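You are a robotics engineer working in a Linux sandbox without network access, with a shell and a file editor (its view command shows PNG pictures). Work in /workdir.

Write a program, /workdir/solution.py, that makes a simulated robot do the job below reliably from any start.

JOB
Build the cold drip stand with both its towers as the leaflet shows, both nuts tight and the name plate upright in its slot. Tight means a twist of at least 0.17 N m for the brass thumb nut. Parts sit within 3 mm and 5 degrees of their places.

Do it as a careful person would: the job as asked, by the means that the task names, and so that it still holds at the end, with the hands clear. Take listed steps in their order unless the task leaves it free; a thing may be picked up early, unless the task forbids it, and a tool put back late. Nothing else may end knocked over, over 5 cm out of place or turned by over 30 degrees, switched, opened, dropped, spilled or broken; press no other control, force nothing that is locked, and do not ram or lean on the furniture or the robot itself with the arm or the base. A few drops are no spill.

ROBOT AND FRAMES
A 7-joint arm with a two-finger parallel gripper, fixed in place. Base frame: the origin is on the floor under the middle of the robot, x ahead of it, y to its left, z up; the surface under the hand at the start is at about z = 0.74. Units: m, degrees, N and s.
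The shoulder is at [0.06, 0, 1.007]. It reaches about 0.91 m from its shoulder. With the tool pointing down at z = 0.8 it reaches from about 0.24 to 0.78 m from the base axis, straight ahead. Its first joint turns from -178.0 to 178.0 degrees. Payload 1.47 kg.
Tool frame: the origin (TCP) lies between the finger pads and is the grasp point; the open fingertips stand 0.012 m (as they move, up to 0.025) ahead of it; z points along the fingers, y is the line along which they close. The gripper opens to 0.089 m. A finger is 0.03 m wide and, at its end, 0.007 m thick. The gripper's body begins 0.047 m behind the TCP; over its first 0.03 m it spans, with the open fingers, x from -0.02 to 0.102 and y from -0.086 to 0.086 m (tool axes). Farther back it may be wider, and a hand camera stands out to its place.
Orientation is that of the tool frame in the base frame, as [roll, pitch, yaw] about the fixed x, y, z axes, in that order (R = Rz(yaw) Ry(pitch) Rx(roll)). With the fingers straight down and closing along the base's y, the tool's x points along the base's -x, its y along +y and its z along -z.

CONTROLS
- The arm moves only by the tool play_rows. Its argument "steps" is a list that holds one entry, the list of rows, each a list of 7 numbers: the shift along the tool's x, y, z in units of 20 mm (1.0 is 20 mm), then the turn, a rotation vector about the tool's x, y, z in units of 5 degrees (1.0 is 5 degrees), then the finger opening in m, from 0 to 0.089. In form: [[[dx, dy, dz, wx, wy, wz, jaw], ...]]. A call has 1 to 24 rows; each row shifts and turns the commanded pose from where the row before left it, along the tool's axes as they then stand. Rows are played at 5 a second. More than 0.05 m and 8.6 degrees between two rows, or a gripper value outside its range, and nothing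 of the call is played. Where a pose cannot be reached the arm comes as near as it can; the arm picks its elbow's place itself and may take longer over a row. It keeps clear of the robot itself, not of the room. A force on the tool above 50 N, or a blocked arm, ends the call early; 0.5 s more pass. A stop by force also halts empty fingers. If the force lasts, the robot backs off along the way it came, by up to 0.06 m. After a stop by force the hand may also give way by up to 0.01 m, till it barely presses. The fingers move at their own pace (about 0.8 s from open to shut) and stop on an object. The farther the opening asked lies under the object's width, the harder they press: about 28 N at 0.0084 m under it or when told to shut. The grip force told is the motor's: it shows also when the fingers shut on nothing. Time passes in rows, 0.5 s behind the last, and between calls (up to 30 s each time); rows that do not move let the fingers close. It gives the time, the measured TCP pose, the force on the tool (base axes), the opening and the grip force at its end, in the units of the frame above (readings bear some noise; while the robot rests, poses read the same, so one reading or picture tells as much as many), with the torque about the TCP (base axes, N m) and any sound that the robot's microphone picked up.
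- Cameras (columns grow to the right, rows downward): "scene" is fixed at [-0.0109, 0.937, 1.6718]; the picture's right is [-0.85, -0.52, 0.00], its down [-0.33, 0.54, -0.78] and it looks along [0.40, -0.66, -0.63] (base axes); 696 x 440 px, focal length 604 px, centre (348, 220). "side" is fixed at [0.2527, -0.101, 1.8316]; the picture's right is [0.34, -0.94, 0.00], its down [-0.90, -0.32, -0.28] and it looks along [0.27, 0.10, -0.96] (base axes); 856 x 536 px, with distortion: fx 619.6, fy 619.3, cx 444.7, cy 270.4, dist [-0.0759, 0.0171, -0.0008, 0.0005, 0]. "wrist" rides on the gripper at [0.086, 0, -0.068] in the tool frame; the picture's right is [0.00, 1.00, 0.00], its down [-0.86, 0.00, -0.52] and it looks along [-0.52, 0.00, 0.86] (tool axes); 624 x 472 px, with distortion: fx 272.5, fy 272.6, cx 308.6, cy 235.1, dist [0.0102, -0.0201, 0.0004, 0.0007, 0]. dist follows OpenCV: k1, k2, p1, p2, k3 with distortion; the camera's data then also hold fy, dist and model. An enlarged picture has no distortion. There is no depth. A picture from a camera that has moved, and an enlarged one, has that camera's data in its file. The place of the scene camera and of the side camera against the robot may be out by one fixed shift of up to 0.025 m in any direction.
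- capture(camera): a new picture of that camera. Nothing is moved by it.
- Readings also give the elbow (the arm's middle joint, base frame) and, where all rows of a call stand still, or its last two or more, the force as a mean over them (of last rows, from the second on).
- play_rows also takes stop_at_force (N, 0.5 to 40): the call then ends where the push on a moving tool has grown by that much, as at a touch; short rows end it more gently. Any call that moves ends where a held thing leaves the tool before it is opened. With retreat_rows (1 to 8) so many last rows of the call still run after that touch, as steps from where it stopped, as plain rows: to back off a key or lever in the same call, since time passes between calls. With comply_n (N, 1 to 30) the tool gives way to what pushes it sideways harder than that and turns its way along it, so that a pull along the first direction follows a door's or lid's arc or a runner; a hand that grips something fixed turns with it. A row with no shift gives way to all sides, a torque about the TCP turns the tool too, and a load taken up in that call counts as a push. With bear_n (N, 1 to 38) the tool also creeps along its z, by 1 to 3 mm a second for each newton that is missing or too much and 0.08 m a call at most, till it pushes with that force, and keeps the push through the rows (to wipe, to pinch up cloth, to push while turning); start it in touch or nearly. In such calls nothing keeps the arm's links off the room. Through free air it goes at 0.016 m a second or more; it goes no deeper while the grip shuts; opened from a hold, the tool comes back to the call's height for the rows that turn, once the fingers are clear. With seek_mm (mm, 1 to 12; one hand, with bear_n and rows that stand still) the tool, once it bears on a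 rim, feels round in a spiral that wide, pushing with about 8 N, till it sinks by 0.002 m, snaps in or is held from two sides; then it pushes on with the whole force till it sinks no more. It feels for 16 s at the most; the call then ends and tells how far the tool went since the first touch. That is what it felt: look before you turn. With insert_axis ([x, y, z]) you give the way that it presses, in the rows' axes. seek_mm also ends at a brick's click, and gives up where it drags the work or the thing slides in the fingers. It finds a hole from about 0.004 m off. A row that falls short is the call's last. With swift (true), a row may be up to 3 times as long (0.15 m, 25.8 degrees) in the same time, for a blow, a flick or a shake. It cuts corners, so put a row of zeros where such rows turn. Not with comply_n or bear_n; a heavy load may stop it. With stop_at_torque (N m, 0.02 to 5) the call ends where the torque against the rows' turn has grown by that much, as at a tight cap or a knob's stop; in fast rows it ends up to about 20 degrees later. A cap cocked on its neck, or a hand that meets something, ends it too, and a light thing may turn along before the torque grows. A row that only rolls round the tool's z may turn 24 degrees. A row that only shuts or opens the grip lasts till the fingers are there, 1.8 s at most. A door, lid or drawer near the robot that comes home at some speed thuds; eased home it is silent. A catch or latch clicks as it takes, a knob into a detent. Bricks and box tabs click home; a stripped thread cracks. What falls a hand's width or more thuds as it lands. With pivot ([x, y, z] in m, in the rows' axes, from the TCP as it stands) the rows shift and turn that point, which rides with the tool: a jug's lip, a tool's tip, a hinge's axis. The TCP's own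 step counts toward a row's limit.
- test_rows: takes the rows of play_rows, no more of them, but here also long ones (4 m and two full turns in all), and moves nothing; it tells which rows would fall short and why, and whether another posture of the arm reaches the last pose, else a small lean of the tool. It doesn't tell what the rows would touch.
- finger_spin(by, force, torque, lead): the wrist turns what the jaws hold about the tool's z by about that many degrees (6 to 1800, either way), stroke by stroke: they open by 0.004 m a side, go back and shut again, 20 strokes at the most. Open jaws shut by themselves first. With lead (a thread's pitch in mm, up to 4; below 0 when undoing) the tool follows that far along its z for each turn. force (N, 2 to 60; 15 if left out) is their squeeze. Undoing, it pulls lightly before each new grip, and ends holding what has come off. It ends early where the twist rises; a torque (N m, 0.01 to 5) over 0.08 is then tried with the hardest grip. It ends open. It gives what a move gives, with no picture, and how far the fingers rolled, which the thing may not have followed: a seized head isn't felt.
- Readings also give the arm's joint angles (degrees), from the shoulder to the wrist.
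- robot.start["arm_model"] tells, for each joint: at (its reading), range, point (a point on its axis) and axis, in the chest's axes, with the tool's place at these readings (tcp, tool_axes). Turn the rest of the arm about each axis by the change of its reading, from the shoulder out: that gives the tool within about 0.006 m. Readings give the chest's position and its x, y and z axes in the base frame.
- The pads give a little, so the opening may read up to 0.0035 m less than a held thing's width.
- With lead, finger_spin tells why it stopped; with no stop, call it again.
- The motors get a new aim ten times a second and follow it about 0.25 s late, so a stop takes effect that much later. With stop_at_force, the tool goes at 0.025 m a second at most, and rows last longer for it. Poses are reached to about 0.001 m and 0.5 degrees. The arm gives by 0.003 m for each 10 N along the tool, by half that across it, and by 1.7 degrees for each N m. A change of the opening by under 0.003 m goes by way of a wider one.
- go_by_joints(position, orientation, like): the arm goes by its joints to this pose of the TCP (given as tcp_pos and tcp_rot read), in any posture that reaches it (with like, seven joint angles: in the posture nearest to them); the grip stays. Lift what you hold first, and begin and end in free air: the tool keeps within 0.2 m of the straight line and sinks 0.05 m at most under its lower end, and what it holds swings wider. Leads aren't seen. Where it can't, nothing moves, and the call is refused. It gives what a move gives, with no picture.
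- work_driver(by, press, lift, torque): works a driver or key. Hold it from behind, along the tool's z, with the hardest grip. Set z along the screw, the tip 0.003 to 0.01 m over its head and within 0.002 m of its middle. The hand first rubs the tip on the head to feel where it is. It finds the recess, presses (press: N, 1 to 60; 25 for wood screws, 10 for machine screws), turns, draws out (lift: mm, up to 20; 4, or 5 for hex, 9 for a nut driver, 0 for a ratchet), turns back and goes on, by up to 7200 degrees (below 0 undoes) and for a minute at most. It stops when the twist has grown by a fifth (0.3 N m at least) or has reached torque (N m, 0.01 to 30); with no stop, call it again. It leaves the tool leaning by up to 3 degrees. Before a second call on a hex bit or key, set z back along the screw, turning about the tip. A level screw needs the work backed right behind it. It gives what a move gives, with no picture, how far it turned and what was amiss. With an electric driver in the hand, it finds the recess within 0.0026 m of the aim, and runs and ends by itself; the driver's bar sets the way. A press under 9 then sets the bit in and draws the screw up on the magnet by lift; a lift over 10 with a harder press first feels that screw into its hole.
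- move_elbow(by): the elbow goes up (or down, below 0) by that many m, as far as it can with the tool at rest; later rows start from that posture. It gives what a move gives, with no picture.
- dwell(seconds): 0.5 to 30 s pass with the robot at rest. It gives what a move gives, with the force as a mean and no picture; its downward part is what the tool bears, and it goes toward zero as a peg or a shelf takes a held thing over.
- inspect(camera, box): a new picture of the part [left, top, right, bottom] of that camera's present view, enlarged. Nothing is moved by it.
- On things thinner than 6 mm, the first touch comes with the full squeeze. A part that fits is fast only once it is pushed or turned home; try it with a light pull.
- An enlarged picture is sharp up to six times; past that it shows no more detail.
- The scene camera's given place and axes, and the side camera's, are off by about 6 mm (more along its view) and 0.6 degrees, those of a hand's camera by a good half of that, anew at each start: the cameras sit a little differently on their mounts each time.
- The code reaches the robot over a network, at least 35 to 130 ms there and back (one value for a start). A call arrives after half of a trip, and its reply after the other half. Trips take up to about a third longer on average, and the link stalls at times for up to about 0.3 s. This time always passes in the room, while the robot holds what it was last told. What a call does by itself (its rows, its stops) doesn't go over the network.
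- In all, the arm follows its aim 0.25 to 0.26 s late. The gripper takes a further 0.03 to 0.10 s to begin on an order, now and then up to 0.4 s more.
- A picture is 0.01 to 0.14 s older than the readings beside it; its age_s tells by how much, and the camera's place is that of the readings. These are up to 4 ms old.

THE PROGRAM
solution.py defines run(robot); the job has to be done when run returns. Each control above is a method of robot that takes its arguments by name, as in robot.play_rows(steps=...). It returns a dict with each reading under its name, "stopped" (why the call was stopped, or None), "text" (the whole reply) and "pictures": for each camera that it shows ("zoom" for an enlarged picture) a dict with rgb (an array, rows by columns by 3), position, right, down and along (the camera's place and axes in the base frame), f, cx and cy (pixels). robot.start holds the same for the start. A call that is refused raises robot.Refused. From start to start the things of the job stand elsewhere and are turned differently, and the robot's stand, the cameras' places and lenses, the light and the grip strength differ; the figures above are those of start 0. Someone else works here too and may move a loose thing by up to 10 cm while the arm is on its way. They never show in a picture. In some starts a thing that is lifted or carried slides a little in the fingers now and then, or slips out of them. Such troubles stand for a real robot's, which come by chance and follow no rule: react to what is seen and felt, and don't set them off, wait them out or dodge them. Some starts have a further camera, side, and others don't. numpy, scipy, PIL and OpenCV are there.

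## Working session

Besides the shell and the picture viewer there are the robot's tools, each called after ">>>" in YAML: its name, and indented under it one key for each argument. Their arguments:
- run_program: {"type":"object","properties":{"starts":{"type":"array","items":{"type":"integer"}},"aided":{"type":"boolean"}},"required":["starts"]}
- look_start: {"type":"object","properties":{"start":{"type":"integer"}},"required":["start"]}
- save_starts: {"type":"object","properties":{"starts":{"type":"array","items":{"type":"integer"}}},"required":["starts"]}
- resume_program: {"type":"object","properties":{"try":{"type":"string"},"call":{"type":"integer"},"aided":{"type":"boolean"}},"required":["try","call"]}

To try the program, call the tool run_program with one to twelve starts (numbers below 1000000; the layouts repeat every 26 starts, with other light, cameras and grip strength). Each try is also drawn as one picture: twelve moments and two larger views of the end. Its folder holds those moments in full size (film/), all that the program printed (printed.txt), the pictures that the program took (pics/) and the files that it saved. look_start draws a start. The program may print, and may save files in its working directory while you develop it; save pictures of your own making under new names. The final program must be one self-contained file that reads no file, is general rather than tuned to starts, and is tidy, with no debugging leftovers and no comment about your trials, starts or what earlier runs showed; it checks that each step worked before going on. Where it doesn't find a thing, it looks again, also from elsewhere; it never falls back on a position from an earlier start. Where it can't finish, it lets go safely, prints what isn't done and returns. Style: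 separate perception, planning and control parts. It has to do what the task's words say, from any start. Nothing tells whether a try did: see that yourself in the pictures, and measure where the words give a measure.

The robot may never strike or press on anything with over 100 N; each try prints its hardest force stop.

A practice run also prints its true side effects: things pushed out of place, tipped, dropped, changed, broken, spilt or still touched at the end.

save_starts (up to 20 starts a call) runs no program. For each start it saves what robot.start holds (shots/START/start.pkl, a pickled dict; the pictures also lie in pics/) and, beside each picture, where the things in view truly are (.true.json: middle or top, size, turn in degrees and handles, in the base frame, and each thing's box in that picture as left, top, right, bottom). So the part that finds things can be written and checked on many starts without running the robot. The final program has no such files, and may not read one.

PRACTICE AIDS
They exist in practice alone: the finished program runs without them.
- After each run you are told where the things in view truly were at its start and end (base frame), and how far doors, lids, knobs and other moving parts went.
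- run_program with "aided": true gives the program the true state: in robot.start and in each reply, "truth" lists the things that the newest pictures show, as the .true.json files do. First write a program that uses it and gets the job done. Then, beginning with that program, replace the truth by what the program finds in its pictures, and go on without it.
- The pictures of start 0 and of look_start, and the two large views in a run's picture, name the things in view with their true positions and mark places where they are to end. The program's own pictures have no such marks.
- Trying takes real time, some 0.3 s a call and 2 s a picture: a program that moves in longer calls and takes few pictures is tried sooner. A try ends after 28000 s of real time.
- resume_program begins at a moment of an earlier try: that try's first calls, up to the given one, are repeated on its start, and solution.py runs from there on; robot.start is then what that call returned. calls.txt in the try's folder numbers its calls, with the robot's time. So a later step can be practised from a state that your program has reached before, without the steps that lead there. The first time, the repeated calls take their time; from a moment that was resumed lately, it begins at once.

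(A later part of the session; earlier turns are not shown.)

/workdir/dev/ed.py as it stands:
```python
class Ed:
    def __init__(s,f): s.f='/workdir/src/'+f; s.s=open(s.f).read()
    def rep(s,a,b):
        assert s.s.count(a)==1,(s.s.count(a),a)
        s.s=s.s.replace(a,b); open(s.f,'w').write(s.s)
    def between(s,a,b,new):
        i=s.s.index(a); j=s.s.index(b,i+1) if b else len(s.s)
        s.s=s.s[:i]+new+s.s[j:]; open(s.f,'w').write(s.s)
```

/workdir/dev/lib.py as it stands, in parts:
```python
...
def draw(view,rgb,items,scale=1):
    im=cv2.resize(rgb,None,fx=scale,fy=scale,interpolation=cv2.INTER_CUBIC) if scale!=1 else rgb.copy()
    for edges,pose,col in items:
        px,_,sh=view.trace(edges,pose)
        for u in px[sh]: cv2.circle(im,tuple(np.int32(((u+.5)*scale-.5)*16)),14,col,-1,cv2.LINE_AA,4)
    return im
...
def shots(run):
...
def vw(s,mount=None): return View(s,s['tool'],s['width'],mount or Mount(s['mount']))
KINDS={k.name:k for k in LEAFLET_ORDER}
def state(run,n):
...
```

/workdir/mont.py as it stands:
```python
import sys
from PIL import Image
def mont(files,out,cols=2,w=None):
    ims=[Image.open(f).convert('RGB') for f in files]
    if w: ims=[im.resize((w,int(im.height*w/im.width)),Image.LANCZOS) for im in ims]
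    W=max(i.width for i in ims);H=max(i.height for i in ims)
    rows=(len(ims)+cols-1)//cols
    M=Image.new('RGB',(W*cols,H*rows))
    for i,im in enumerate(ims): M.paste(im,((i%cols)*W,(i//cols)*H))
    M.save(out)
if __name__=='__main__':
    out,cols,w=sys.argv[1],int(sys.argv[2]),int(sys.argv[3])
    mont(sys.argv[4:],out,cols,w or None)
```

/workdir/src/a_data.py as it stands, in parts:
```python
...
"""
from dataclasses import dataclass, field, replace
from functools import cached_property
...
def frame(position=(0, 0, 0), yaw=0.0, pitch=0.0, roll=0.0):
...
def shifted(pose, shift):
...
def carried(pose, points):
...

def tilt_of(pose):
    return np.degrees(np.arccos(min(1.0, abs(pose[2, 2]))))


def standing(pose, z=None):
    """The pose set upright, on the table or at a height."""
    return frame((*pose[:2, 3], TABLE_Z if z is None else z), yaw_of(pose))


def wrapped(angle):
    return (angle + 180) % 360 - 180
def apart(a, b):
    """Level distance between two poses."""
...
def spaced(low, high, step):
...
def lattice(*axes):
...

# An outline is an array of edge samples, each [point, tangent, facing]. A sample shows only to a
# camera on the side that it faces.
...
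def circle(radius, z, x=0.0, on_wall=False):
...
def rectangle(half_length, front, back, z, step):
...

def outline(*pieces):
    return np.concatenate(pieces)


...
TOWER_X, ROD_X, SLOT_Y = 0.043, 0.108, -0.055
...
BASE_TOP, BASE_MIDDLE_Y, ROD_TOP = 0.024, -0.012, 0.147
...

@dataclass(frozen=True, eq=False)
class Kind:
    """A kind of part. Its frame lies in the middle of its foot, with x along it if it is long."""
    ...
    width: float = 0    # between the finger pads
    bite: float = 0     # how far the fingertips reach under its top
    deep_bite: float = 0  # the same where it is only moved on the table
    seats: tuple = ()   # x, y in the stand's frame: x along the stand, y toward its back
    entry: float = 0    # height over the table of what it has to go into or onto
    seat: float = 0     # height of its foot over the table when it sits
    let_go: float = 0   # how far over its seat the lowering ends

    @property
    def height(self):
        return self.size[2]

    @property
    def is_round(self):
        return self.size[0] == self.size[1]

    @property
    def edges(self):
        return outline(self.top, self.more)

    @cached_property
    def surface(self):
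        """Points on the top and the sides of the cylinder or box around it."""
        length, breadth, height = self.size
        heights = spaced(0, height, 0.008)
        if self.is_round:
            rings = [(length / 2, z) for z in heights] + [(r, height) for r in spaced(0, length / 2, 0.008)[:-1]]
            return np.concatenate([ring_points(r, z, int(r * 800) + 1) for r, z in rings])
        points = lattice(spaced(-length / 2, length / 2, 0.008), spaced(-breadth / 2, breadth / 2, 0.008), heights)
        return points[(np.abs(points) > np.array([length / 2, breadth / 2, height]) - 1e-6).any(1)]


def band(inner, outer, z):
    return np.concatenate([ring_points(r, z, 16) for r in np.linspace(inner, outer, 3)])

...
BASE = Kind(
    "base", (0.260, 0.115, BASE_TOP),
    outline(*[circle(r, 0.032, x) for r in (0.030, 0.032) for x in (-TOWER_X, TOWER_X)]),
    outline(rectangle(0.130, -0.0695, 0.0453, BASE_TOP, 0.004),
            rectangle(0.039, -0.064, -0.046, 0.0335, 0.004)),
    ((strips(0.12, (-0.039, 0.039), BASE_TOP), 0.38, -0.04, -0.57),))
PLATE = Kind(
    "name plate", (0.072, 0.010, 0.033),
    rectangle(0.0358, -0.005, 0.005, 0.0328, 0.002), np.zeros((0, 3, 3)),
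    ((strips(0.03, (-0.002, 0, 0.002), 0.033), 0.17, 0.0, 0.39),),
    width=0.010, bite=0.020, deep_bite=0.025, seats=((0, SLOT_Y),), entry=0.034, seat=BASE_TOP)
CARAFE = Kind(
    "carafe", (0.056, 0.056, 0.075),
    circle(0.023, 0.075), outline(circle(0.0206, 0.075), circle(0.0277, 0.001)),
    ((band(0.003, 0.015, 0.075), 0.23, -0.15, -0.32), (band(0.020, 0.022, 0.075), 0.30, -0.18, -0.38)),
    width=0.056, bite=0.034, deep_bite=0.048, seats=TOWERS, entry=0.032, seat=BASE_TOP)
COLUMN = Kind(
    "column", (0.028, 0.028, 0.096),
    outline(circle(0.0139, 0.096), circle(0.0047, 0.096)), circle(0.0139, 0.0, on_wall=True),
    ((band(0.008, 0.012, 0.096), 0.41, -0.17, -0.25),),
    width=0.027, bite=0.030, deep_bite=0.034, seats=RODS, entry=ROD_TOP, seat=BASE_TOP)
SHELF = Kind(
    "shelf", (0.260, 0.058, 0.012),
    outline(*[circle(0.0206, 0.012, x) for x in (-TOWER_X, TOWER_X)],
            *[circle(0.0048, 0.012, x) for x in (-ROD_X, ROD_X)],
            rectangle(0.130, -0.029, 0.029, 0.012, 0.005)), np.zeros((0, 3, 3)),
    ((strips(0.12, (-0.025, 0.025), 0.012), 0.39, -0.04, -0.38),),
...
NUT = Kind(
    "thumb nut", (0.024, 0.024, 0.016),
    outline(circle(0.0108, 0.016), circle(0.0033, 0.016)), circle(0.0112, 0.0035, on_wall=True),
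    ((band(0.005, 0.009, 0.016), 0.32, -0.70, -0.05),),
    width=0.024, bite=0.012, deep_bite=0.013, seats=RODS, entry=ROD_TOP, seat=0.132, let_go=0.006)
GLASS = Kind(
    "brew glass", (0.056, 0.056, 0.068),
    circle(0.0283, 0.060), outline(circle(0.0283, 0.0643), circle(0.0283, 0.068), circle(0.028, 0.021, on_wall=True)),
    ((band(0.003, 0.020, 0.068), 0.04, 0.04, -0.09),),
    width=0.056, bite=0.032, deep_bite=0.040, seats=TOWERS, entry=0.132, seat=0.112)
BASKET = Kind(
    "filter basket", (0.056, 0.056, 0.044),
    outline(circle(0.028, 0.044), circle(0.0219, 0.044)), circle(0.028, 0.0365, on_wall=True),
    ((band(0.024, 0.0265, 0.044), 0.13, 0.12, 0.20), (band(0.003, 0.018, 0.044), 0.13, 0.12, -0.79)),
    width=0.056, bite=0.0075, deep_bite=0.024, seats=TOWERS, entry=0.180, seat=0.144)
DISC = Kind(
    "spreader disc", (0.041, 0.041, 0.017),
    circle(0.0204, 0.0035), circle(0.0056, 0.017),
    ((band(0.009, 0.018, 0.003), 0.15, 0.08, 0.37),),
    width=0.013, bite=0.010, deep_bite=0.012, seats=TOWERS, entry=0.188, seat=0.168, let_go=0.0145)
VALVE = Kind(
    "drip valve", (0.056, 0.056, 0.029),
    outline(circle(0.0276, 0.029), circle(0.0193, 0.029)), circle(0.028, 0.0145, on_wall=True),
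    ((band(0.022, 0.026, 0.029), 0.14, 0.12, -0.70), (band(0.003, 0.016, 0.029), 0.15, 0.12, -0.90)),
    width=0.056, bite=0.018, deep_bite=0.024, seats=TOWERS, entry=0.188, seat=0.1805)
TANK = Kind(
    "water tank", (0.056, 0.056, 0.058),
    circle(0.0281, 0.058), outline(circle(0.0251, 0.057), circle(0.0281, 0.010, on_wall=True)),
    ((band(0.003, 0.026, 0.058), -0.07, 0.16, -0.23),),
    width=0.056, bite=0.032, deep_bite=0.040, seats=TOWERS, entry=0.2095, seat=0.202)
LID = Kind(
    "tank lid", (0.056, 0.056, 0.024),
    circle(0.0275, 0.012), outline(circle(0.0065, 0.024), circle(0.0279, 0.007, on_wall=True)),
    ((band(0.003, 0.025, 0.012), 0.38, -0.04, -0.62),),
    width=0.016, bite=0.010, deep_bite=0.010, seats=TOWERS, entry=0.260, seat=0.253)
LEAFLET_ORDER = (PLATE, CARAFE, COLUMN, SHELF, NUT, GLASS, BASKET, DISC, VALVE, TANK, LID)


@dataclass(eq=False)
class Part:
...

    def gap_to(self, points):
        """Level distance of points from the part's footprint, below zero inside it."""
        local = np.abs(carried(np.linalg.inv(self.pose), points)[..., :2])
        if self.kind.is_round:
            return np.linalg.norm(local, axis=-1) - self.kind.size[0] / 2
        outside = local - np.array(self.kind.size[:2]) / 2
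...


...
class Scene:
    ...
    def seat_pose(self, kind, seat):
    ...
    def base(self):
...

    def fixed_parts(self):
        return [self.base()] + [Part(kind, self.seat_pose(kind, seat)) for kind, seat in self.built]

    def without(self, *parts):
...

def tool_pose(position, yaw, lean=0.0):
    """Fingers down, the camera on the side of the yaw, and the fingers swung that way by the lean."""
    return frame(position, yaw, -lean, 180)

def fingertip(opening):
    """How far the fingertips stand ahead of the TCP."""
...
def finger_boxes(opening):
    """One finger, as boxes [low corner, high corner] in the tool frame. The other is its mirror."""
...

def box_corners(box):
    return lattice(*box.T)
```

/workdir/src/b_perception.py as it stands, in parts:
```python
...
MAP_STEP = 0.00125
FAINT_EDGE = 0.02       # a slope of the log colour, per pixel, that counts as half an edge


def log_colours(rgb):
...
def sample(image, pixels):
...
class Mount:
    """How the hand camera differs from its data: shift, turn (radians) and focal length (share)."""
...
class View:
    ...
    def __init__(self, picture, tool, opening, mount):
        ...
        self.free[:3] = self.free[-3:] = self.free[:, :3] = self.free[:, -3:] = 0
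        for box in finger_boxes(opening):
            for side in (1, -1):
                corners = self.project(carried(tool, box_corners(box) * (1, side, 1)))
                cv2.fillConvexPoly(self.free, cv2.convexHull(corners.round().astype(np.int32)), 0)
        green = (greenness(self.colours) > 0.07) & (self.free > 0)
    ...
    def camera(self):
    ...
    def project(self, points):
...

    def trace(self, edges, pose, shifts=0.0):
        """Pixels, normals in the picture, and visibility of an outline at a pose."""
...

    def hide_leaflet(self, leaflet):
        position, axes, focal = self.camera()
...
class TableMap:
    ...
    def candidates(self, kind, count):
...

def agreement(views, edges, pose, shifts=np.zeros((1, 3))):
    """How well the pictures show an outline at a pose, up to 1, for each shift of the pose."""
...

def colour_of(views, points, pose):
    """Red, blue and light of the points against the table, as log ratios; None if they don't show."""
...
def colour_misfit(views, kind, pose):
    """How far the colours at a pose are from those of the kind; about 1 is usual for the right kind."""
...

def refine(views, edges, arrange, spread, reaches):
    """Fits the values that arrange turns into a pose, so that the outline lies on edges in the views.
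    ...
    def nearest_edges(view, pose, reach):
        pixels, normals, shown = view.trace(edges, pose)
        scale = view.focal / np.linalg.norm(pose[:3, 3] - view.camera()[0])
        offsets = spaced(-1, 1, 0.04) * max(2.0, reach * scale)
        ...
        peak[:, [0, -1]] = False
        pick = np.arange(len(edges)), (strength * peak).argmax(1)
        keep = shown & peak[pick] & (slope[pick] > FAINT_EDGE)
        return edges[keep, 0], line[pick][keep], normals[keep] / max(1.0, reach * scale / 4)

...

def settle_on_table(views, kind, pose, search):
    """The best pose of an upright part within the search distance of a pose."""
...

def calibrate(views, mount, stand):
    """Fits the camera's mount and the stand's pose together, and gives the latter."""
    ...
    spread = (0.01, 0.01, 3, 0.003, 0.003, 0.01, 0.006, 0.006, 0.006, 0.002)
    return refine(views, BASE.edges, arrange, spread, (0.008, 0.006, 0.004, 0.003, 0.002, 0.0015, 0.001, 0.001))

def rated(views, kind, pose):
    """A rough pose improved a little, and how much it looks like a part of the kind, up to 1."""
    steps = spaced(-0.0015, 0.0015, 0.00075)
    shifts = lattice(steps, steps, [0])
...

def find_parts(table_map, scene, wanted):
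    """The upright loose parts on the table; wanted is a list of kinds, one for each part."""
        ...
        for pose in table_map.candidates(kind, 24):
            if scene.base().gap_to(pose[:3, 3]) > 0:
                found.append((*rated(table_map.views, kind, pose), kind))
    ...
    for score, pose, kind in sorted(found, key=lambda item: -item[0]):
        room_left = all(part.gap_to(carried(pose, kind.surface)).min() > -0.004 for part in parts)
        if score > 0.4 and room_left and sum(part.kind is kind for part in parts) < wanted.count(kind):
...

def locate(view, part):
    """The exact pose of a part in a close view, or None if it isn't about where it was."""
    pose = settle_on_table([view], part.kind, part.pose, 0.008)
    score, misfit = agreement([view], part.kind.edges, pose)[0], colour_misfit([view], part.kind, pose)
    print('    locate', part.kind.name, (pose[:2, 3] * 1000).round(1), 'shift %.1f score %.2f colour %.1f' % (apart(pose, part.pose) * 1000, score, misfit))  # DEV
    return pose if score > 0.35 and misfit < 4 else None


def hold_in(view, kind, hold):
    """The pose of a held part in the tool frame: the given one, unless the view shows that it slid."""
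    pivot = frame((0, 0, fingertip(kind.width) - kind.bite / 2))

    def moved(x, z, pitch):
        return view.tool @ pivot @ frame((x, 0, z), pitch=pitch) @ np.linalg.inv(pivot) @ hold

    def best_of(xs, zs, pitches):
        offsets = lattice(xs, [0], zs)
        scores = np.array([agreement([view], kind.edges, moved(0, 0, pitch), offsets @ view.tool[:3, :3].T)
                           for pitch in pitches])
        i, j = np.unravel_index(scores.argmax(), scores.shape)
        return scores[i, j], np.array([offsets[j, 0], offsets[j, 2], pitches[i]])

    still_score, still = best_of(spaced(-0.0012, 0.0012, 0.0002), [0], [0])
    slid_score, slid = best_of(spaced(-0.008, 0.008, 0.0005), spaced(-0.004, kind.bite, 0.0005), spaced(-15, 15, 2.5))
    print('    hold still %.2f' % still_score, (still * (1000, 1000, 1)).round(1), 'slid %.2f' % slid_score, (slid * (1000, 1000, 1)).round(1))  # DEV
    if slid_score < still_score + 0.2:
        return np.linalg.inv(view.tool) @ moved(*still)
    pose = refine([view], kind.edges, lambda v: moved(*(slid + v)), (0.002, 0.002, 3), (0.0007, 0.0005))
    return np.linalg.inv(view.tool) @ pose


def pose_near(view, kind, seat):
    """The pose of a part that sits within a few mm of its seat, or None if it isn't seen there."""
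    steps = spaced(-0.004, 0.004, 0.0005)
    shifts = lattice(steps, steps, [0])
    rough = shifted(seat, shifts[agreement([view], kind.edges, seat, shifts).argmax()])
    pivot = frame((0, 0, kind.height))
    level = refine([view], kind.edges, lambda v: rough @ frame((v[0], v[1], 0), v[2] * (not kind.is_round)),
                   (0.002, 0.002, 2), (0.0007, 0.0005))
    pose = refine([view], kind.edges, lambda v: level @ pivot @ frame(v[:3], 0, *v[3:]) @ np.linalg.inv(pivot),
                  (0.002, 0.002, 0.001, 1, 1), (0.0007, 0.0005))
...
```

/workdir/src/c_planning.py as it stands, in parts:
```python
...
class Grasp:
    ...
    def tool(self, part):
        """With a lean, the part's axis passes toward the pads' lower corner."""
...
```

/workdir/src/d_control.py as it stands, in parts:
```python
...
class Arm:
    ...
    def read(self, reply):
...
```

```bash
cd /workdir && python3 - <<'EOF'
exec(open('/workdir/dev/ed.py').read()); e=Ed('a_data.py')
e.rep("circle(r, 0.032, x) for r","circle(r, 0.0312, x) for r")
e.rep("rectangle(0.130, -0.0695, 0.0453, BASE_TOP, 0.004)","rectangle(0.130, -0.0695, 0.0453, 0.0232, 0.004)")
e.rep("-0.046, 0.0335, 0.004","-0.046, 0.0327, 0.004")
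EOF
cat > dev/p9.py <<'EOF'
exec(open('/workdir/dev/lib.py').read())
import io,contextlib
M={1:[-1.87,2.7,1.48,-3.08,5.49,7.14,-2.02],3:[1.07,1.39,1.97,3.04,0.05,-0.7,-0.12],4:[1.42,0.1,-1.58,0.27,0.17,0.18,-1.03],5:[0.89,3.27,4.95,-0.06,-0.55,-1.06,-0.06],6:[-0.9,0.97,4.65,4.71,1.01,1.79,0.53],7:[2.83,-2.68,-4.19,-1.37,0.22,2.98,0.45]}
data={}
for n,m in M.items():
    S=shots('015_start%d'%n); m=Mount(np.array(m)/1000); old=Mount(S[-1]['mount'])
    for i,s in enumerate(S):
        if s['tag']=='insert' and S[i-1]['tag']=='approach':
            k=KINDS[s['kind']]; a=S[i-1]
            guess=Part(k,standing(a['tool']@s['hold']))
            p0=settle_on_table([vw(a,old)],k,guess.pose,.012); va=vw(a,m); p1=settle_on_table([va],k,p0,.002)
            d=(p1-p0)[:3,3]@a['tool'][:3,:3]; hold=shifted(s['hold'],(d[0],0,0)); v=vw(s,m)
            data.setdefault(k.name,[]).append((va,p1,v,v.tool@hold,vw(S[i+1],m)))
for name,L in data.items():
    k=KINDS[name]
    off=lattice(spaced(-.002,.002,.0002),[0],spaced(-.002,.002,.0002))
    A=np.array([agreement([v],k.edges,p,off@v.tool[:3,:3].T) for _,_,v,p,_ in L])
    print(name,'hold bias',np.median(off[A.argmax(1)],0)*1000,'joint',off[A.mean(0).argmax()]*1000,'score at 0: %.2f best %.2f'%(A[:,len(off)//2].mean(),A.mean(0).max()))
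    if not k.is_round: continue
    pts=k.edges[:,0]; rz=np.unique(np.c_[np.hypot(pts[:,0],pts[:,1]),pts[:,2]].round(5),axis=0)
    for r,z in rz:
        wall=abs(k.edges[(np.abs(np.hypot(pts[:,0],pts[:,1])-r)<2e-5)&(np.abs(pts[:,2]-z)<2e-5)][0,2,2])<.5
        drs=spaced(-.0008,.0008,.0001); dz=lattice([0],[0],spaced(-.0012,.0012,.0002))
        T=np.array([np.mean([agreement([va],circle(r+dr,z,on_wall=wall),p1,dz)+agreement([v],circle(r+dr,z,on_wall=wall),p,dz) for va,p1,v,p,_ in L],0)/2 for dr in drs])
        i,j=np.unravel_index(T.argmax(),T.shape)
        print('    r %.1f z %.1f: %.2f -> r %.1f z %.1f: %.2f'%(r*1000,z*1000,T[len(drs)//2,len(dz)//2],(r+drs[i])*1000,(z+dz[j,2])*1000,T.max()))
EOF
python3 dev/p9.py
```

```text
name plate hold bias [0.1 0.  0.6] joint [0.  0.  0.2] score at 0: 0.75 best 0.79
carafe hold bias [ 0.   0.  -0.2] joint [-0.2  0.  -0.2] score at 0: 0.51 best 0.56
    r 20.6 z 75.0: 0.58 -> r 20.5 z 75.2: 0.62
    r 23.0 z 75.0: 0.72 -> r 22.9 z 75.2: 0.75
    r 27.7 z 1.0: 0.57 -> r 27.7 z 1.2: 0.57
column hold bias [-0.2  0.   0.2] joint [ 0.   0.  -0.2] score at 0: 0.50 best 0.51
    r 4.7 z 96.0: 0.53 -> r 4.4 z 95.4: 0.81
    r 13.9 z 0.0: 0.86 -> r 14.1 z 1.0: 0.87
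    r 13.9 z 96.0: 0.66 -> r 13.9 z 96.2: 0.71
shelf hold bias [0.1 0.  0.1] joint [0.2 0.  0. ] score at 0: 0.68 best 0.68
thumb nut hold bias [-0.4  0.   0.4] joint [-0.2  0.   0.2] score at 0: 0.88 best 0.88
    r 3.3 z 16.0: 0.98 -> r 3.3 z 15.8: 0.98
    r 10.8 z 16.0: 0.90 -> r 10.7 z 16.0: 0.90
    r 11.2 z 3.5: 0.76 -> r 11.8 z 4.7: 0.77
brew glass hold bias [-0.2  0.   0. ] joint [-0.4  0.   0.2] score at 0: 0.59 best 0.60
    r 28.0 z 21.0: 0.56 -> r 28.2 z 21.6: 0.57
    r 28.3 z 60.0: 0.78 -> r 28.3 z 60.0: 0.78
    r 28.3 z 64.3: 0.65 -> r 28.1 z 64.3: 0.69
    r 28.3 z 68.0: 0.49 -> r 28.0 z 68.2: 0.57
filter basket hold bias [ 0.6  0.  -0.8] joint [ 0.6  0.  -0.8] score at 0: 0.60 best 0.66
    r 21.9 z 44.0: 0.68 -> r 21.3 z 43.0: 0.90
    r 28.0 z 36.5: 0.54 -> r 27.9 z 36.1: 0.56
    r 28.0 z 44.0: 0.79 -> r 28.1 z 44.2: 0.80
spreader disc hold bias [-0.9  0.   0.1] joint [-2.  0.  1.] score at 0: 0.52 best 0.57
    r 5.6 z 17.0: 0.30 -> r 4.9 z 18.0: 0.46
    r 20.4 z 3.5: 0.83 -> r 20.3 z 3.7: 0.83
drip valve hold bias [0.2 0.  0. ] joint [0. 0. 0.] score at 0: 0.80 best 0.80
    r 19.3 z 29.0: 0.85 -> r 19.2 z 28.8: 0.88
    r 27.6 z 29.0: 0.87 -> r 27.8 z 29.0: 0.89
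    r 28.0 z 14.5: 0.78 -> r 28.1 z 14.7: 0.78
water tank hold bias [-0.1  0.  -0.2] joint [-0.2  0.  -0.2] score at 0: 0.49 best 0.57
    r 25.1 z 57.0: 0.53 -> r 25.0 z 57.2: 0.56
    r 28.1 z 10.0: 0.71 -> r 28.0 z 10.0: 0.71
    r 28.1 z 58.0: 0.64 -> r 28.0 z 58.2: 0.69
tank lid hold bias [-1.2  0.   0.7] joint [-1.   0.   0.4] score at 0: 0.57 best 0.67
    r 6.5 z 24.0: 0.41 -> r 6.3 z 24.6: 0.53
    r 27.5 z 12.0: 0.72 -> r 28.0 z 11.4: 0.84
    r 27.9 z 7.0: 0.69 -> r 27.9 z 7.8: 0.76
```

```bash
cd /workdir && python3 - <<'EOF'
exec(open('/workdir/dev/ed.py').read()); e=Ed('a_data.py')
e.rep("circle(0.0047, 0.096)","circle(0.0044, 0.0954)")
e.rep("outline(circle(0.028, 0.044), circle(0.0219, 0.044))","outline(circle(0.0281, 0.0442), circle(0.0213, 0.043))")
e.rep("circle(0.0275, 0.012), outline(circle(0.0065, 0.024), circle(0.0279, 0.007, on_wall=True))","circle(0.0279, 0.0115), outline(circle(0.0064, 0.0243), circle(0.0279, 0.0076, on_wall=True))")
e.rep("circle(0.0276, 0.029), circle(0.0193, 0.029)","circle(0.0278, 0.029), circle(0.0192, 0.0288)")
e.rep("circle(0.0281, 0.058), outline(circle(0.0251, 0.057), circle(0.0281, 0.010, on_wall=True))","circle(0.028, 0.0581), outline(circle(0.025, 0.0571), circle(0.028, 0.010, on_wall=True))")
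e.rep("circle(0.0283, 0.0643), circle(0.0283, 0.068)","circle(0.0281, 0.0643), circle(0.028, 0.0681)")
EOF
awk '/== step 5 /,/xxxx/' runs/013_start2/printed.txt | cut -c1-150 | head -24; grep -A14 "move aside brew glass" runs/015_start3/printed.txt | cut -c1-130; ls runs/013_start2/film; python3 mont.py pics/a.png 2 800 $(ls runs/013_start2/film/*.png | tail -2)
```

```text
== step 5 shelf t 295.8 cpu 72
   travel      t300 n15 [293.  202.9 792. ] err [ 0.  -0.3  0. ] F [0.1, 0.0, -0.3] w 74.4/0 J3 -67 J7 104  
   shot 32
    locate shelf [292.  204.6] shift 1.7 score 0.93 colour 0.9
   pick        t301 n2 [291.9 204.7 778.7] err [-0.1  0.1 -0.5] F [0.4, 0.1, -0.5] w 74.4/0 J3 -70 J7 103  
   feel_toward t303 n3 [291.4 204.4 765.1] err [-0.6 -0.2  0.9] F [0.3, 0.4, -0.2] w 74.4/0 J3 -77 J7 99  
   set_jaw     t304 n1 [291.9 204.3 765.1] err [ 0.  -0.2  0.7] F [0.2, -0.3, -0.3] w 57.8/28 J3 -77 J7 99  
   rise        t305 n3 [291.4 204.6 792.8] err [-0.5  0.1  0.5] F [0.0, -0.2, -0.7] w 57.8/28 J3 -66 J7 105  
   travel      t309 n16 [386.7 415.5 933.9] err [ 0.1  0.5 -0.2] F [0.2, -0.5, -0.4] w 46.4/0 J3 -63 J7 80 stopped in row 16: the held thing left the 
Looking again: the shelf slipped out of the fingers.
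   set_jaw     t310 n1 [386.7 415.5 933.8] err [ 0.   0.  -0.1] F [-0.4, -1.5, 0.2] w 58.2/0 J3 -63 J7 80  
   rise        t312 n5 [386.3 415.  983.5] err [-0.4 -0.5 -0.3] F [0.2, 0.6, -0.2] w 58.2/0 J3 -65 J7 82  
   set_jaw     t313 n1 [386.3 415.  983.5] err [-0.2 -0.3 -0.2] F [-0.2, 0.1, 0.2] w 89.1/0 J3 -65 J7 82  
   travel      t318 n19 [  39.7  553.6 1082.3] err [0.4 0.3 0.7] F [0.2, -0.1, -0.1] w 89.1/0 J3 -33 J7 -2  
   shot 33
   travel      t322 n15 [ 210.5  355.5 1082. ] err [-2.8 -0.8  0.4] F [0.1, -0.1, 0.0] w 89.1/0 J3 -33 J7 21  
   shot 34
   travel      t325 n12 [ 383.3  182.7 1082.1] err [-1.1  0.6  0.5] F [-1.0, 0.9, -0.6] w 89.1/0 J3 -39 J7 31  
   shot 35
   travel      t328 n13 [ 578.     9.  1083.2] err [-0.2 -1.6  1.6] F [0.6, 0.0, -0.3] w 89.1/0 J3 -73 J7 26  
   shot 36
   travel      t331 n11 [ 740.3  175.5 1075.3] err [ 0.7  2.2 -1.7] F [-0.6, -0.1, 0.5] w 89.1/0 J3 -113 J7 20  
   shot 37
   travel      t335 n12 [ 571.7  358.4 1082. ] err [-0.1 -1.9  0.4] F [0.7, -0.1, 0.4] w 89.1/0 J3 -100 J7 24  
  move aside brew glass [894. 233.] Grasp(yaw=np.float64(0.6296906980212498), lean=50, width=0.056, bite=0.04)
   travel      t105 n21 [886.5 234.4 851.7] err [-0.4  1.2 -0.1] F [-0.5, -0.2, -0.2] w 72.2/0 J3 -31 J7 18  
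   shot 11
    locate brew glass [892.7 233.7] shift 1.2 score 0.71 colour 0.6
   pick        t106 n2 [885.1 232.9 838.9] err [-0.7 -0.8 -0.5] F [-0.3, 0.0, 1.0] w 72.2/0 J3 -31 J7 18  
   feel_toward t109 n10 [886.  232.7 792.4] err [ 0.2 -1.  -1. ] F [-0.3, 0.1, -1.0] w 72.2/0 J3 -32 J7 21  
   set_jaw     t110 n1 [886.1 233.  793.5] err [ 0.3 -0.5  0.3] F [-0.1, 0.3, 2.3] w 56.2/28 J3 -32 J7 21  
   rise        t112 n5 [885.5 232.9 850.9] err [-0.3 -0.4 -0.7] F [0.3, 0.7, -0.1] w 56.2/28 J3 -31 J7 18  
   travel      t117 n21 [732.4  -8.4 818.6] err [ 0.7 -0.3  0.2] F [-0.1, 1.0, -1.0] w 56.2/28 J3 -26 J7 13  
   feel_toward t119 n6 [732.   -8.2 793.7] err [ 0.3 -0.1  4.3] F [0.0, 0.3, -0.9] w 56.2/28 J3 -24 J7 14 stopped in row 6: the fo
   set_jaw     t120 n1 [731.9  -8.2 793.6] err [-0.1  0.  -0.1] F [-0.2, -0.4, 0.5] w 71.9/0 J3 -24 J7 14  
   rise        t121 n5 [731.6  -7.9 852.3] err [-0.4  0.3  0.2] F [-0.4, -0.4, -0.4] w 71.9/0 J3 -29 J7 11  
   travel      t128 n24 [536.5 391.9 812.9] err [-0.  -0.2 -0.1] F [0.3, -0.1, -0.4] w 25.5/0 J3 27 J7 -45  
   travel      t129 n1 [536.7 391.8 813.4] err [ 0.2 -0.3  0.4] F [-0.2, 0.7, 0.4] w 25.5/0 J3 27 J7 -45  
   shot 12
00_0s.png
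01_20s.png
02_45s.png
03_90s.png
04_110s.png
05_131s.png
06_162s.png
07_190s.png
08_229s.png
09_256s.png
10_301s.png
11_340s.png
```

View /workdir/pics/a.png

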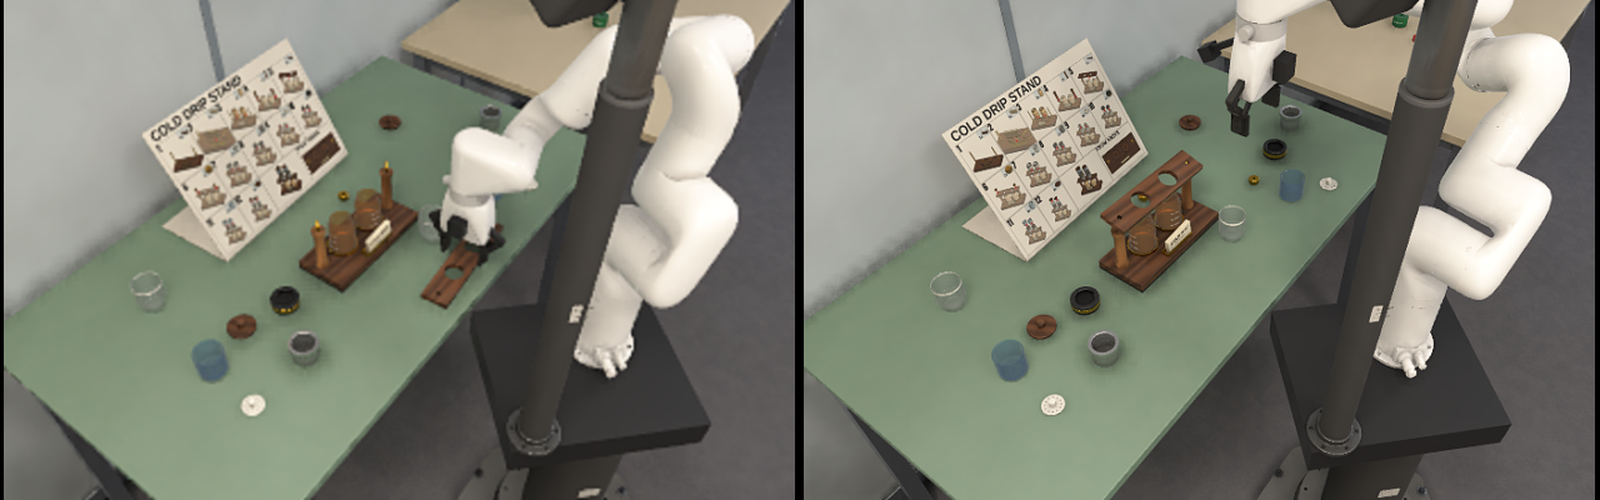

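```bash
cd /workdir && cp -r src src_v1
python3 - <<'EOF'
exec(open('/workdir/dev/ed.py').read()); e=Ed('a_data.py')
e.between('def tilt_of','def standing','''def tilt_of(pose):
    return np.degrees(np.arccos(np.clip(pose[2, 2], -1, 1)))


def turn_between(a, b):
    """The rotation vector from one pose to another, in the axes of the first."""
    return Rotation.from_matrix(a[:3, :3].T @ b[:3, :3]).as_rotvec(degrees=True)


''')
e.between('# An outline is an array','UP = ','''# An edge is an array of samples, each [point, tangent, facing]. An outline is a function that gives
# the samples that show to an eye.
''')
e.between('def outline(','# =====','''def joined(*edges):
    return np.concatenate(edges)


def shown_to(eye, edge):
    return edge[((eye - edge[:, 0]) * edge[:, 2]).sum(1) > 0.01]


''')
e.s=e.s.replace('outline(*[','joined(*[').replace('outline(circle','joined(circle').replace('outline(rect','joined(rect')
e.rep('''    @property
    def edges(self):
        return outline(self.top, self.more)
''','''    def outline(self, eye):
        """The outline of the upright part, seen from above."""
        return shown_to(eye, joined(self.top, self.more))
''')
e.rep('''    joined(*[circle(r, 0.0312, x) for r in (0.030, 0.032) for x in (-TOWER_X, TOWER_X)]),
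    joined(rectangle(0.130, -0.0695, 0.0453, 0.0232, 0.004),
            rectangle(0.039, -0.064, -0.046, 0.0327, 0.004)),
''','''    rectangle(0.130, -0.0695, 0.0453, 0.0232, 0.004),
    joined(*[circle(r, 0.0312, x) for r in (0.030, 0.032) for x in (-TOWER_X, TOWER_X)],
           rectangle(0.039, -0.064, -0.046, 0.0327, 0.004)),
''')
e.rep('''            *[circle(0.0048, 0.012, x) for x in (-ROD_X, ROD_X)],
            rectangle''','''           *[circle(0.0048, 0.012, x) for x in (-ROD_X, ROD_X)],
           rectangle''')
e.rep('''VALVE, TANK, LID)
''','''VALVE, TANK, LID)
HOSTS = {PLATE: BASE, CARAFE: BASE, COLUMN: BASE, SHELF: BASE, NUT: SHELF, GLASS: SHELF,
         BASKET: GLASS, DISC: BASKET, VALVE: BASKET, TANK: VALVE, LID: TANK}
''')
e.between('    def gap_to(self','@dataclass\nclass Scene','''    @property
    def points(self):
        return carried(self.pose, self.kind.surface)

    @property
    def middle(self):
        return carried(self.pose, (0, 0, self.kind.height / 2))

    @property
    def top(self):
        return self.points[:, 2].max()

    @property
    def has_fallen(self):
        return tilt_of(self.pose) > 25

    def gap_to(self, points):
        """Distance of points from the cylinder or box around the part, below zero inside it."""
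        half = np.array(self.kind.size) / 2
        local = np.abs(carried(np.linalg.inv(self.pose), points) - (0, 0, half[2]))
        if self.kind.is_round:
            local, half = np.stack([np.hypot(local[..., 0], local[..., 1]), local[..., 2]], -1), half[1:]
        return np.linalg.norm(np.maximum(local - half, 0), axis=-1) + np.minimum((local - half).max(-1), 0)


''')
e.rep('''    def fixed_parts(self):
        return [self.base()] + [Part(kind, self.seat_pose(kind, seat)) for kind, seat in self.built]
''','''    def built_parts(self):
        return [Part(kind, self.seat_pose(kind, seat)) for kind, seat in self.built]

    def host(self, kind, seat):
        """The part that takes a kind at a seat."""
        host = HOSTS[kind]
        return Part(host, self.seat_pose(host, seat if seat in host.seats else (0, 0)))
''')
e.between('def tool_pose','def fingertip','''def tool_pose(position, yaw, lean=0.0, roll=0.0):
    """Fingers down, the camera on the side of the yaw, and the fingers swung that way by the lean."""
    return frame(position, yaw, -lean, 180 + roll)


''')
e.between('def box_corners',None,'''def corners(boxes):
    """The corners of boxes and of their mirrors."""
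    points = np.concatenate([lattice(*box.T) for box in boxes])
    return np.r_[points, points * (1, -1, 1)]
''')

e=Ed('b_perception.py')
e.between('        for box in finger_boxes(opening):','        green = ','''        for box in finger_boxes(opening):
            for points in np.split(corners([box]), 2):
                self.hide(carried(tool, points))
''')
e.between('    def trace(self','    def hide_leaflet','''    def trace(self, outline, pose, shifts=0.0):
        """Points, pixels, normals in the picture, and visibility of an outline at a pose."""
        edge = outline(carried(np.linalg.inv(pose), self.camera()[0]))
        points = carried(pose, edge[:, 0])
        along = self.project(points + 1e-4 * edge[:, 1] @ pose[:3, :3].T) - self.project(points)
        normals = along[:, ::-1] * (1, -1) / (np.linalg.norm(along, axis=1, keepdims=True) + 1e-9)
        pixels = self.project(points + shifts)
        return edge[:, 0], pixels, normals, sample(self.free, pixels) > 0.99

    def hide(self, points):
        """Leaves out of the picture what the hull of the points covers."""
        pixels = np.clip(self.project(points), -20000, 20000).round().astype(np.int32)
        cv2.fillConvexPoly(self.free, cv2.convexHull(pixels), 0)

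    def without(self, parts):
        view = copy(self)
        view.free = self.free.copy()
        for part in parts:
            view.hide(part.points)
        view.free = cv2.erode(view.free, np.ones((5, 5)))
        return view

''')
e.between('def agreement','def colour_of','''def agreement(views, outline, pose, shifts=np.zeros((1, 3))):
    """How well the pictures show an outline at a pose, up to 1, for each shift of the pose."""
    total, count, least = 0, 0, 1
    for view in views:
        points, pixels, normals, shown = view.trace(outline, pose, shifts[:, None])
        vectors = sample(view.edges, pixels)
        x, y = normals.T
        total += ((vectors[..., 0] * (x * x - y * y) + vectors[..., 1] * 2 * x * y) * shown).sum(1)
        count, least = count + shown.sum(1), max(least, LEAST_SHOWN * len(points))
    return total / np.maximum(count, least)


def best_shift(views, outline, pose, search, step):
    """The score and the pose at which the outline agrees best, within a level search distance."""
    steps = spaced(-search, search, step)
    shifts = lattice(steps, steps, [0])
    scores = agreement(views, outline, pose, shifts)
    return scores.max(), shifted(pose, shifts[scores.argmax()])


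''')
e.rep("counts as half an edge\n","counts as half an edge\nLEAST_SHOWN = 0.3       # the share of an outline that has to be in view for a full score\n")
e.rep("def refine(views, edges, arrange","def refine(views, outline, arrange")
e.rep("        pixels, normals, shown = view.trace(edges, pose)\n        scale","        points, pixels, normals, shown = view.trace(outline, pose)\n        scale")
e.rep("np.arange(len(edges))","np.arange(len(points))")
e.rep("return edges[keep, 0],","return points[keep],")
e.between('def settle_on_table','def calibrate','''def settle(views, outline, kind, pose, search):
    """The best pose within the search distance of a pose, at the same height and tilt."""
    pose = best_shift(views, outline, pose, search, 0.0007)[1]
    turns = not kind.is_round or Part(kind, pose).has_fallen
    return refine(views, outline, lambda v: frame(pose[:3, 3] + (*v[:2], 0), v[2] * turns) @ shifted(pose, -pose[:3, 3]),
                  (0.003, 0.003, 3), (0.003, 0.002, 0.001, 0.0007) if turns else (0.001, 0.0007))


''')
e.rep("refine(views, BASE.edges,","refine(views, BASE.outline,")
e.between('    steps = spaced(-0.0015, 0.0015','def find_parts','''    score, pose = best_shift(views, kind.outline, pose, 0.0015, 0.00075)
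    return score - 0.04 * max(0.0, colour_misfit(views, kind, pose) ** 2 - 1), pose


def find_stand(table_map, scene):
    """The stand's pose, with what is built on it, or None."""
    found = []
    for pose in table_map.candidates(BASE, 3):
        turned = pose @ frame((0, 2 * BASE_MIDDLE_Y, 0), 180)
        for stand in (pose, turned):
            views = [view.without(replace(scene, stand=stand).built_parts()) for view in table_map.views]
            found.append(rated(views, BASE, settle(views, BASE.outline, BASE, stand, 0.002)))
    print('    stand scores', [round(item[0], 2) for item in found])  # DEV
    score, pose = max(found, key=lambda item: item[0], default=(0, None))
    return pose if score > 0.4 else None


''')
e.rep("if scene.base().gap_to(pose[:3, 3]) > 0:","if scene.base().gap_to(pose[:3, 3]) > 0.001:")
e.rep("part.gap_to(carried(pose, kind.surface)).min()","part.gap_to(Part(kind, pose).points).min()")
e.between('def locate(',None,'''def locate(view, part):
    """The exact pose of a part in a close view, or None if it isn't about where it was."""
    kind = part.kind
    pose = settle([view], kind.outline, kind, part.pose, 0.008)
    score, misfit = agreement([view], kind.outline, pose)[0], colour_misfit([view], kind, pose)
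    print('    locate', kind.name, (pose[:2, 3] * 1000).round(1), 'shift %.1f score %.2f colour %.1f' % (apart(pose, part.pose) * 1000, score, misfit))  # DEV
    return pose if score > 0.35 and misfit < 4 else None


def hold_in(view, kind, hold):
    """The pose of a held part in the tool frame. It may have slid down and swung since it was gripped."""
    pivot = frame((0, 0, fingertip(kind.width) - kind.bite / 2))
    offsets = lattice(spaced(-0.0015, 0.0015, 0.0003), [0], spaced(-0.004, kind.bite, 0.0004))
    doubts = 0.08 * (offsets[:, 0] / 0.001) ** 2 + 0.05 * np.minimum(np.abs(offsets[:, 2]) / 0.001, 1)
    found = []
    for pitch in spaced(-15, 15, 2.5):
        swung = pivot @ frame(pitch=pitch) @ np.linalg.inv(pivot) @ hold
        scores = agreement([view], kind.outline, view.tool @ swung, offsets @ view.tool[:3, :3].T)
        scores -= doubts + 0.15 * (pitch != 0)
        found.append((scores.max(), shifted(swung, offsets[scores.argmax()])))
    score, pose = max(found, key=lambda item: item[0])
    print('    hold %.2f' % score, ((pose - hold)[:3, 3] * 1000).round(1), 'pitch %.1f' % turn_between(hold, pose)[1])  # DEV
    return pose


def host_shift(view, host, others):
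    """How far a part of the stand is from where it should be, as a pose to apply; None if it isn't seen."""
    view, kind = view.without([part for part in others if part.top > host.top + 0.001]), host.kind
    pose = settle([view], kind.outline, kind, host.pose, 0.006)
    score = agreement([view], kind.outline, pose)[0]
    print('    host', kind.name, ((np.linalg.inv(host.pose) @ pose)[:2, 3] * 1000).round(1), 'yaw %.1f score %.2f' % (turn_between(host.pose, pose)[2], score))  # DEV
    return pose @ np.linalg.inv(host.pose) if score > 0.3 else None


def pose_near(view, kind, seat):
    """The pose of a part that sits within a few mm of its seat, or None if it isn't seen there."""
    level = settle([view], kind.outline, kind, seat, 0.004)
    pivot = frame((0, 0, kind.height))
    pose = refine([view], kind.outline, lambda v: level @ pivot @ frame(v[:3], 0, *v[3:]) @ np.linalg.inv(pivot),
                  (0.002, 0.002, 0.001, 1, 1), (0.0007, 0.0005))
    scores = [agreement([view], kind.outline, fit)[0] for fit in (level, pose)]
    print('    seat', kind.name, ((np.linalg.inv(seat) @ level)[:2, 3] * 1000).round(1), 'free', ((np.linalg.inv(seat) @ pose)[:3, 3] * 1000).round(1), 'tilt %.1f scores %.2f %.2f' % (tilt_of(pose), *scores))  # DEV
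    if max(scores) < 0.4:
        return None
    return level if scores[0] > scores[1] - 0.15 else pose
''')
e=Ed('a_data.py'); e.rep("from dataclasses import","from copy import copy\nfrom dataclasses import")
EOF
sed -i 's/px,_,sh=view.trace/_,px,_,sh=view.trace/' dev/lib.py
cat >> dev/lib.py <<'EOF'
FIX={'015_start1':[-1.87,2.7,1.48,-3.08,5.49,7.14,-2.02],'015_start3':[1.07,1.39,1.97,3.04,0.05,-0.7,-0.12],'015_start4':[1.42,0.1,-1.58,0.27,0.17,0.18,-1.03],'015_start5':[0.89,3.27,4.95,-0.06,-0.55,-1.06,-0.06],'015_start6':[-0.9,0.97,4.65,4.71,1.01,1.79,0.53],'015_start7':[2.83,-2.68,-4.19,-1.37,0.22,2.98,0.45]}
import io,contextlib
def quiet(f,*a,**k):
    b=io.StringIO()
    with contextlib.redirect_stdout(b): r=f(*a,**k)
    return r,b.getvalue().strip()
EOF
cat > dev/p10.py <<'EOF'
exec(open('/workdir/dev/lib.py').read())
steps=[(k,s) for k in LEAFLET_ORDER for s in k.seats]
rows={i:[] for i in range(20)}
for run,m in FIX.items():
    S=shots(run); m=Mount(np.array(m)/1000); sc=state(run,0); seen=set()
    for s in S:
        if s['tag']!='insert': continue
        k=KINDS[s['kind']]; v=vw(s,m); held=Part(k,v.tool@s['hold'])
        seat=min(k.seats,key=lambda q:apart(sc.seat_pose(k,q),held.pose)); n=steps.index((k,seat)); sc.built=steps[:n]
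        if n in seen: continue
        seen.add(n)
        sh,txt=quiet(host_shift,v,sc.host(k,seat),sc.built_parts()+[held])
        p=sc.seat_pose(k,seat)
        d=(np.linalg.inv(p)@sh@p)[:2,3]*1000 if sh is not None else (np.nan,np.nan)
        rows[n].append('%4.1f,%4.1f %s'%(*d,txt[-3:]))
for n,r in rows.items(): print('%-14s'%steps[n][0].name,' | '.join(r))
EOF
python3 dev/p10.py
```

```text
name plate      0.3,-0.7 .91 |  0.4,-0.3 .92 |  0.1,-0.4 .92 | -0.3, 0.2 .93 | -0.0, 0.0 .94 |  0.3,-0.1 .91
carafe         -0.1,-0.0 .69 | -0.1,-0.0 .80 | -0.3,-0.1 .86 | -0.0, 0.3 .77 |  0.0, 0.2 .80 | -0.5, 0.0 .97
carafe         -1.8,-0.3 .61 | -1.6,-0.3 .67 |  0.3,-0.2 .63 | -0.1,-0.1 .66 | -0.1,-0.3 .64
column         -3.5,-0.2 .86 | -3.1, 0.4 .86 | -3.6, 0.1 .84 | -3.4, 0.1 .84 | -3.3, 0.2 .84 | -4.1, 0.5 .85
column          nan, nan .29 | -0.2,-0.4 .31 |  nan, nan .30 |  nan, nan .30 | -0.1,-0.3 .30 |  2.5, 0.2 .88
shelf           nan, nan .00 |  nan, nan .00 |  nan, nan .00 |  nan, nan .00 |  nan, nan .00 |  nan, nan .00
thumb nut      -0.8,-0.3 .78 | -0.6, 0.4 .79 | -0.4, 0.2 .75 | -0.3,-0.0 .73 | -0.6, 0.1 .73 |  0.3,-0.3 .86
thumb nut      -0.6,-0.8 .77 | -1.2, 0.3 .81 | -1.9, 0.3 .79 | -0.3, 0.2 .72 | -1.0,-0.1 .79 | -0.1, 0.6 .81
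brew glass      0.1,-0.4 .35 | -1.0, 0.3 .31 | -0.8,-2.5 .37 |  nan, nan .28 | -0.3, 0.1 .36 |  0.5,-0.5 .39
brew glass     -0.0,-0.6 .32 | -0.2, 0.3 .35 | -0.7,-0.6 .40 |  nan, nan .22 |  nan, nan .29 |  0.5,-0.7 .44
filter basket  -1.3,-0.0 .83 |  0.7, 0.2 .81 | -1.3,-1.2 .88 | -0.9,-0.4 .84 | -0.0,-0.6 .89 |  1.2,-0.3 .79
filter basket  -1.6, 0.1 .85 |  0.8, 0.6 .85 | -1.3, 0.4 .85 | -0.7,-0.6 .84 |  0.9, 0.4 .85 |  2.1, 0.2 .86
spreader disc  -1.2,-0.3 .94 | -1.3,-0.4 .90 | -0.5,-0.8 .90 | -1.5,-0.1 .95 |  0.7,-0.2 .91 |  1.2,-0.3 .93
spreader disc  -0.9, 0.1 .89 | -0.1, 0.4 .87 | -0.5, 0.3 .92 | -0.4,-0.4 .91 |  0.5,-0.1 .87 |  1.2,-0.6 .86
drip valve     -0.5,-0.2 .80 | -0.9,-1.3 .79 | -0.2,-1.6 .85 | -1.1,-0.0 .89 |  0.5,-0.0 .79 |  1.3, 0.5 .82
drip valve     -0.5, 0.0 .75 | -1.3, 0.6 .66 | -1.2,-0.6 .85 | -1.1, 0.2 .74 |  0.4, 0.2 .78 |  2.0,-0.9 .81
water tank      0.2,-0.3 .87 |  0.4, 0.0 .85 | -0.0,-1.0 .90 | -0.4,-0.2 .87 | -1.1,-0.1 .89 | -0.6,-0.2 .89
water tank     -0.1, 0.4 .91 |  0.3, 0.4 .86 | -0.8, 0.2 .83 |  0.5,-0.5 .85 | -0.8, 0.1 .91 | -0.2, 0.0 .89
tank lid       -1.9,-0.5 .79 |  0.3, 0.5 .74 | -2.5, 0.5 .76 |  0.8, 0.1 .78 | -0.5,-0.1 .81 | -0.7, 0.0 .78
tank lid       -1.6,-0.4 .81 |  1.2, 0.3 .77 |  1.0,-0.1 .74 |  1.0,-0.3 .80 |  0.4, 0.2 .84 |  0.2, 0.1 .79
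```

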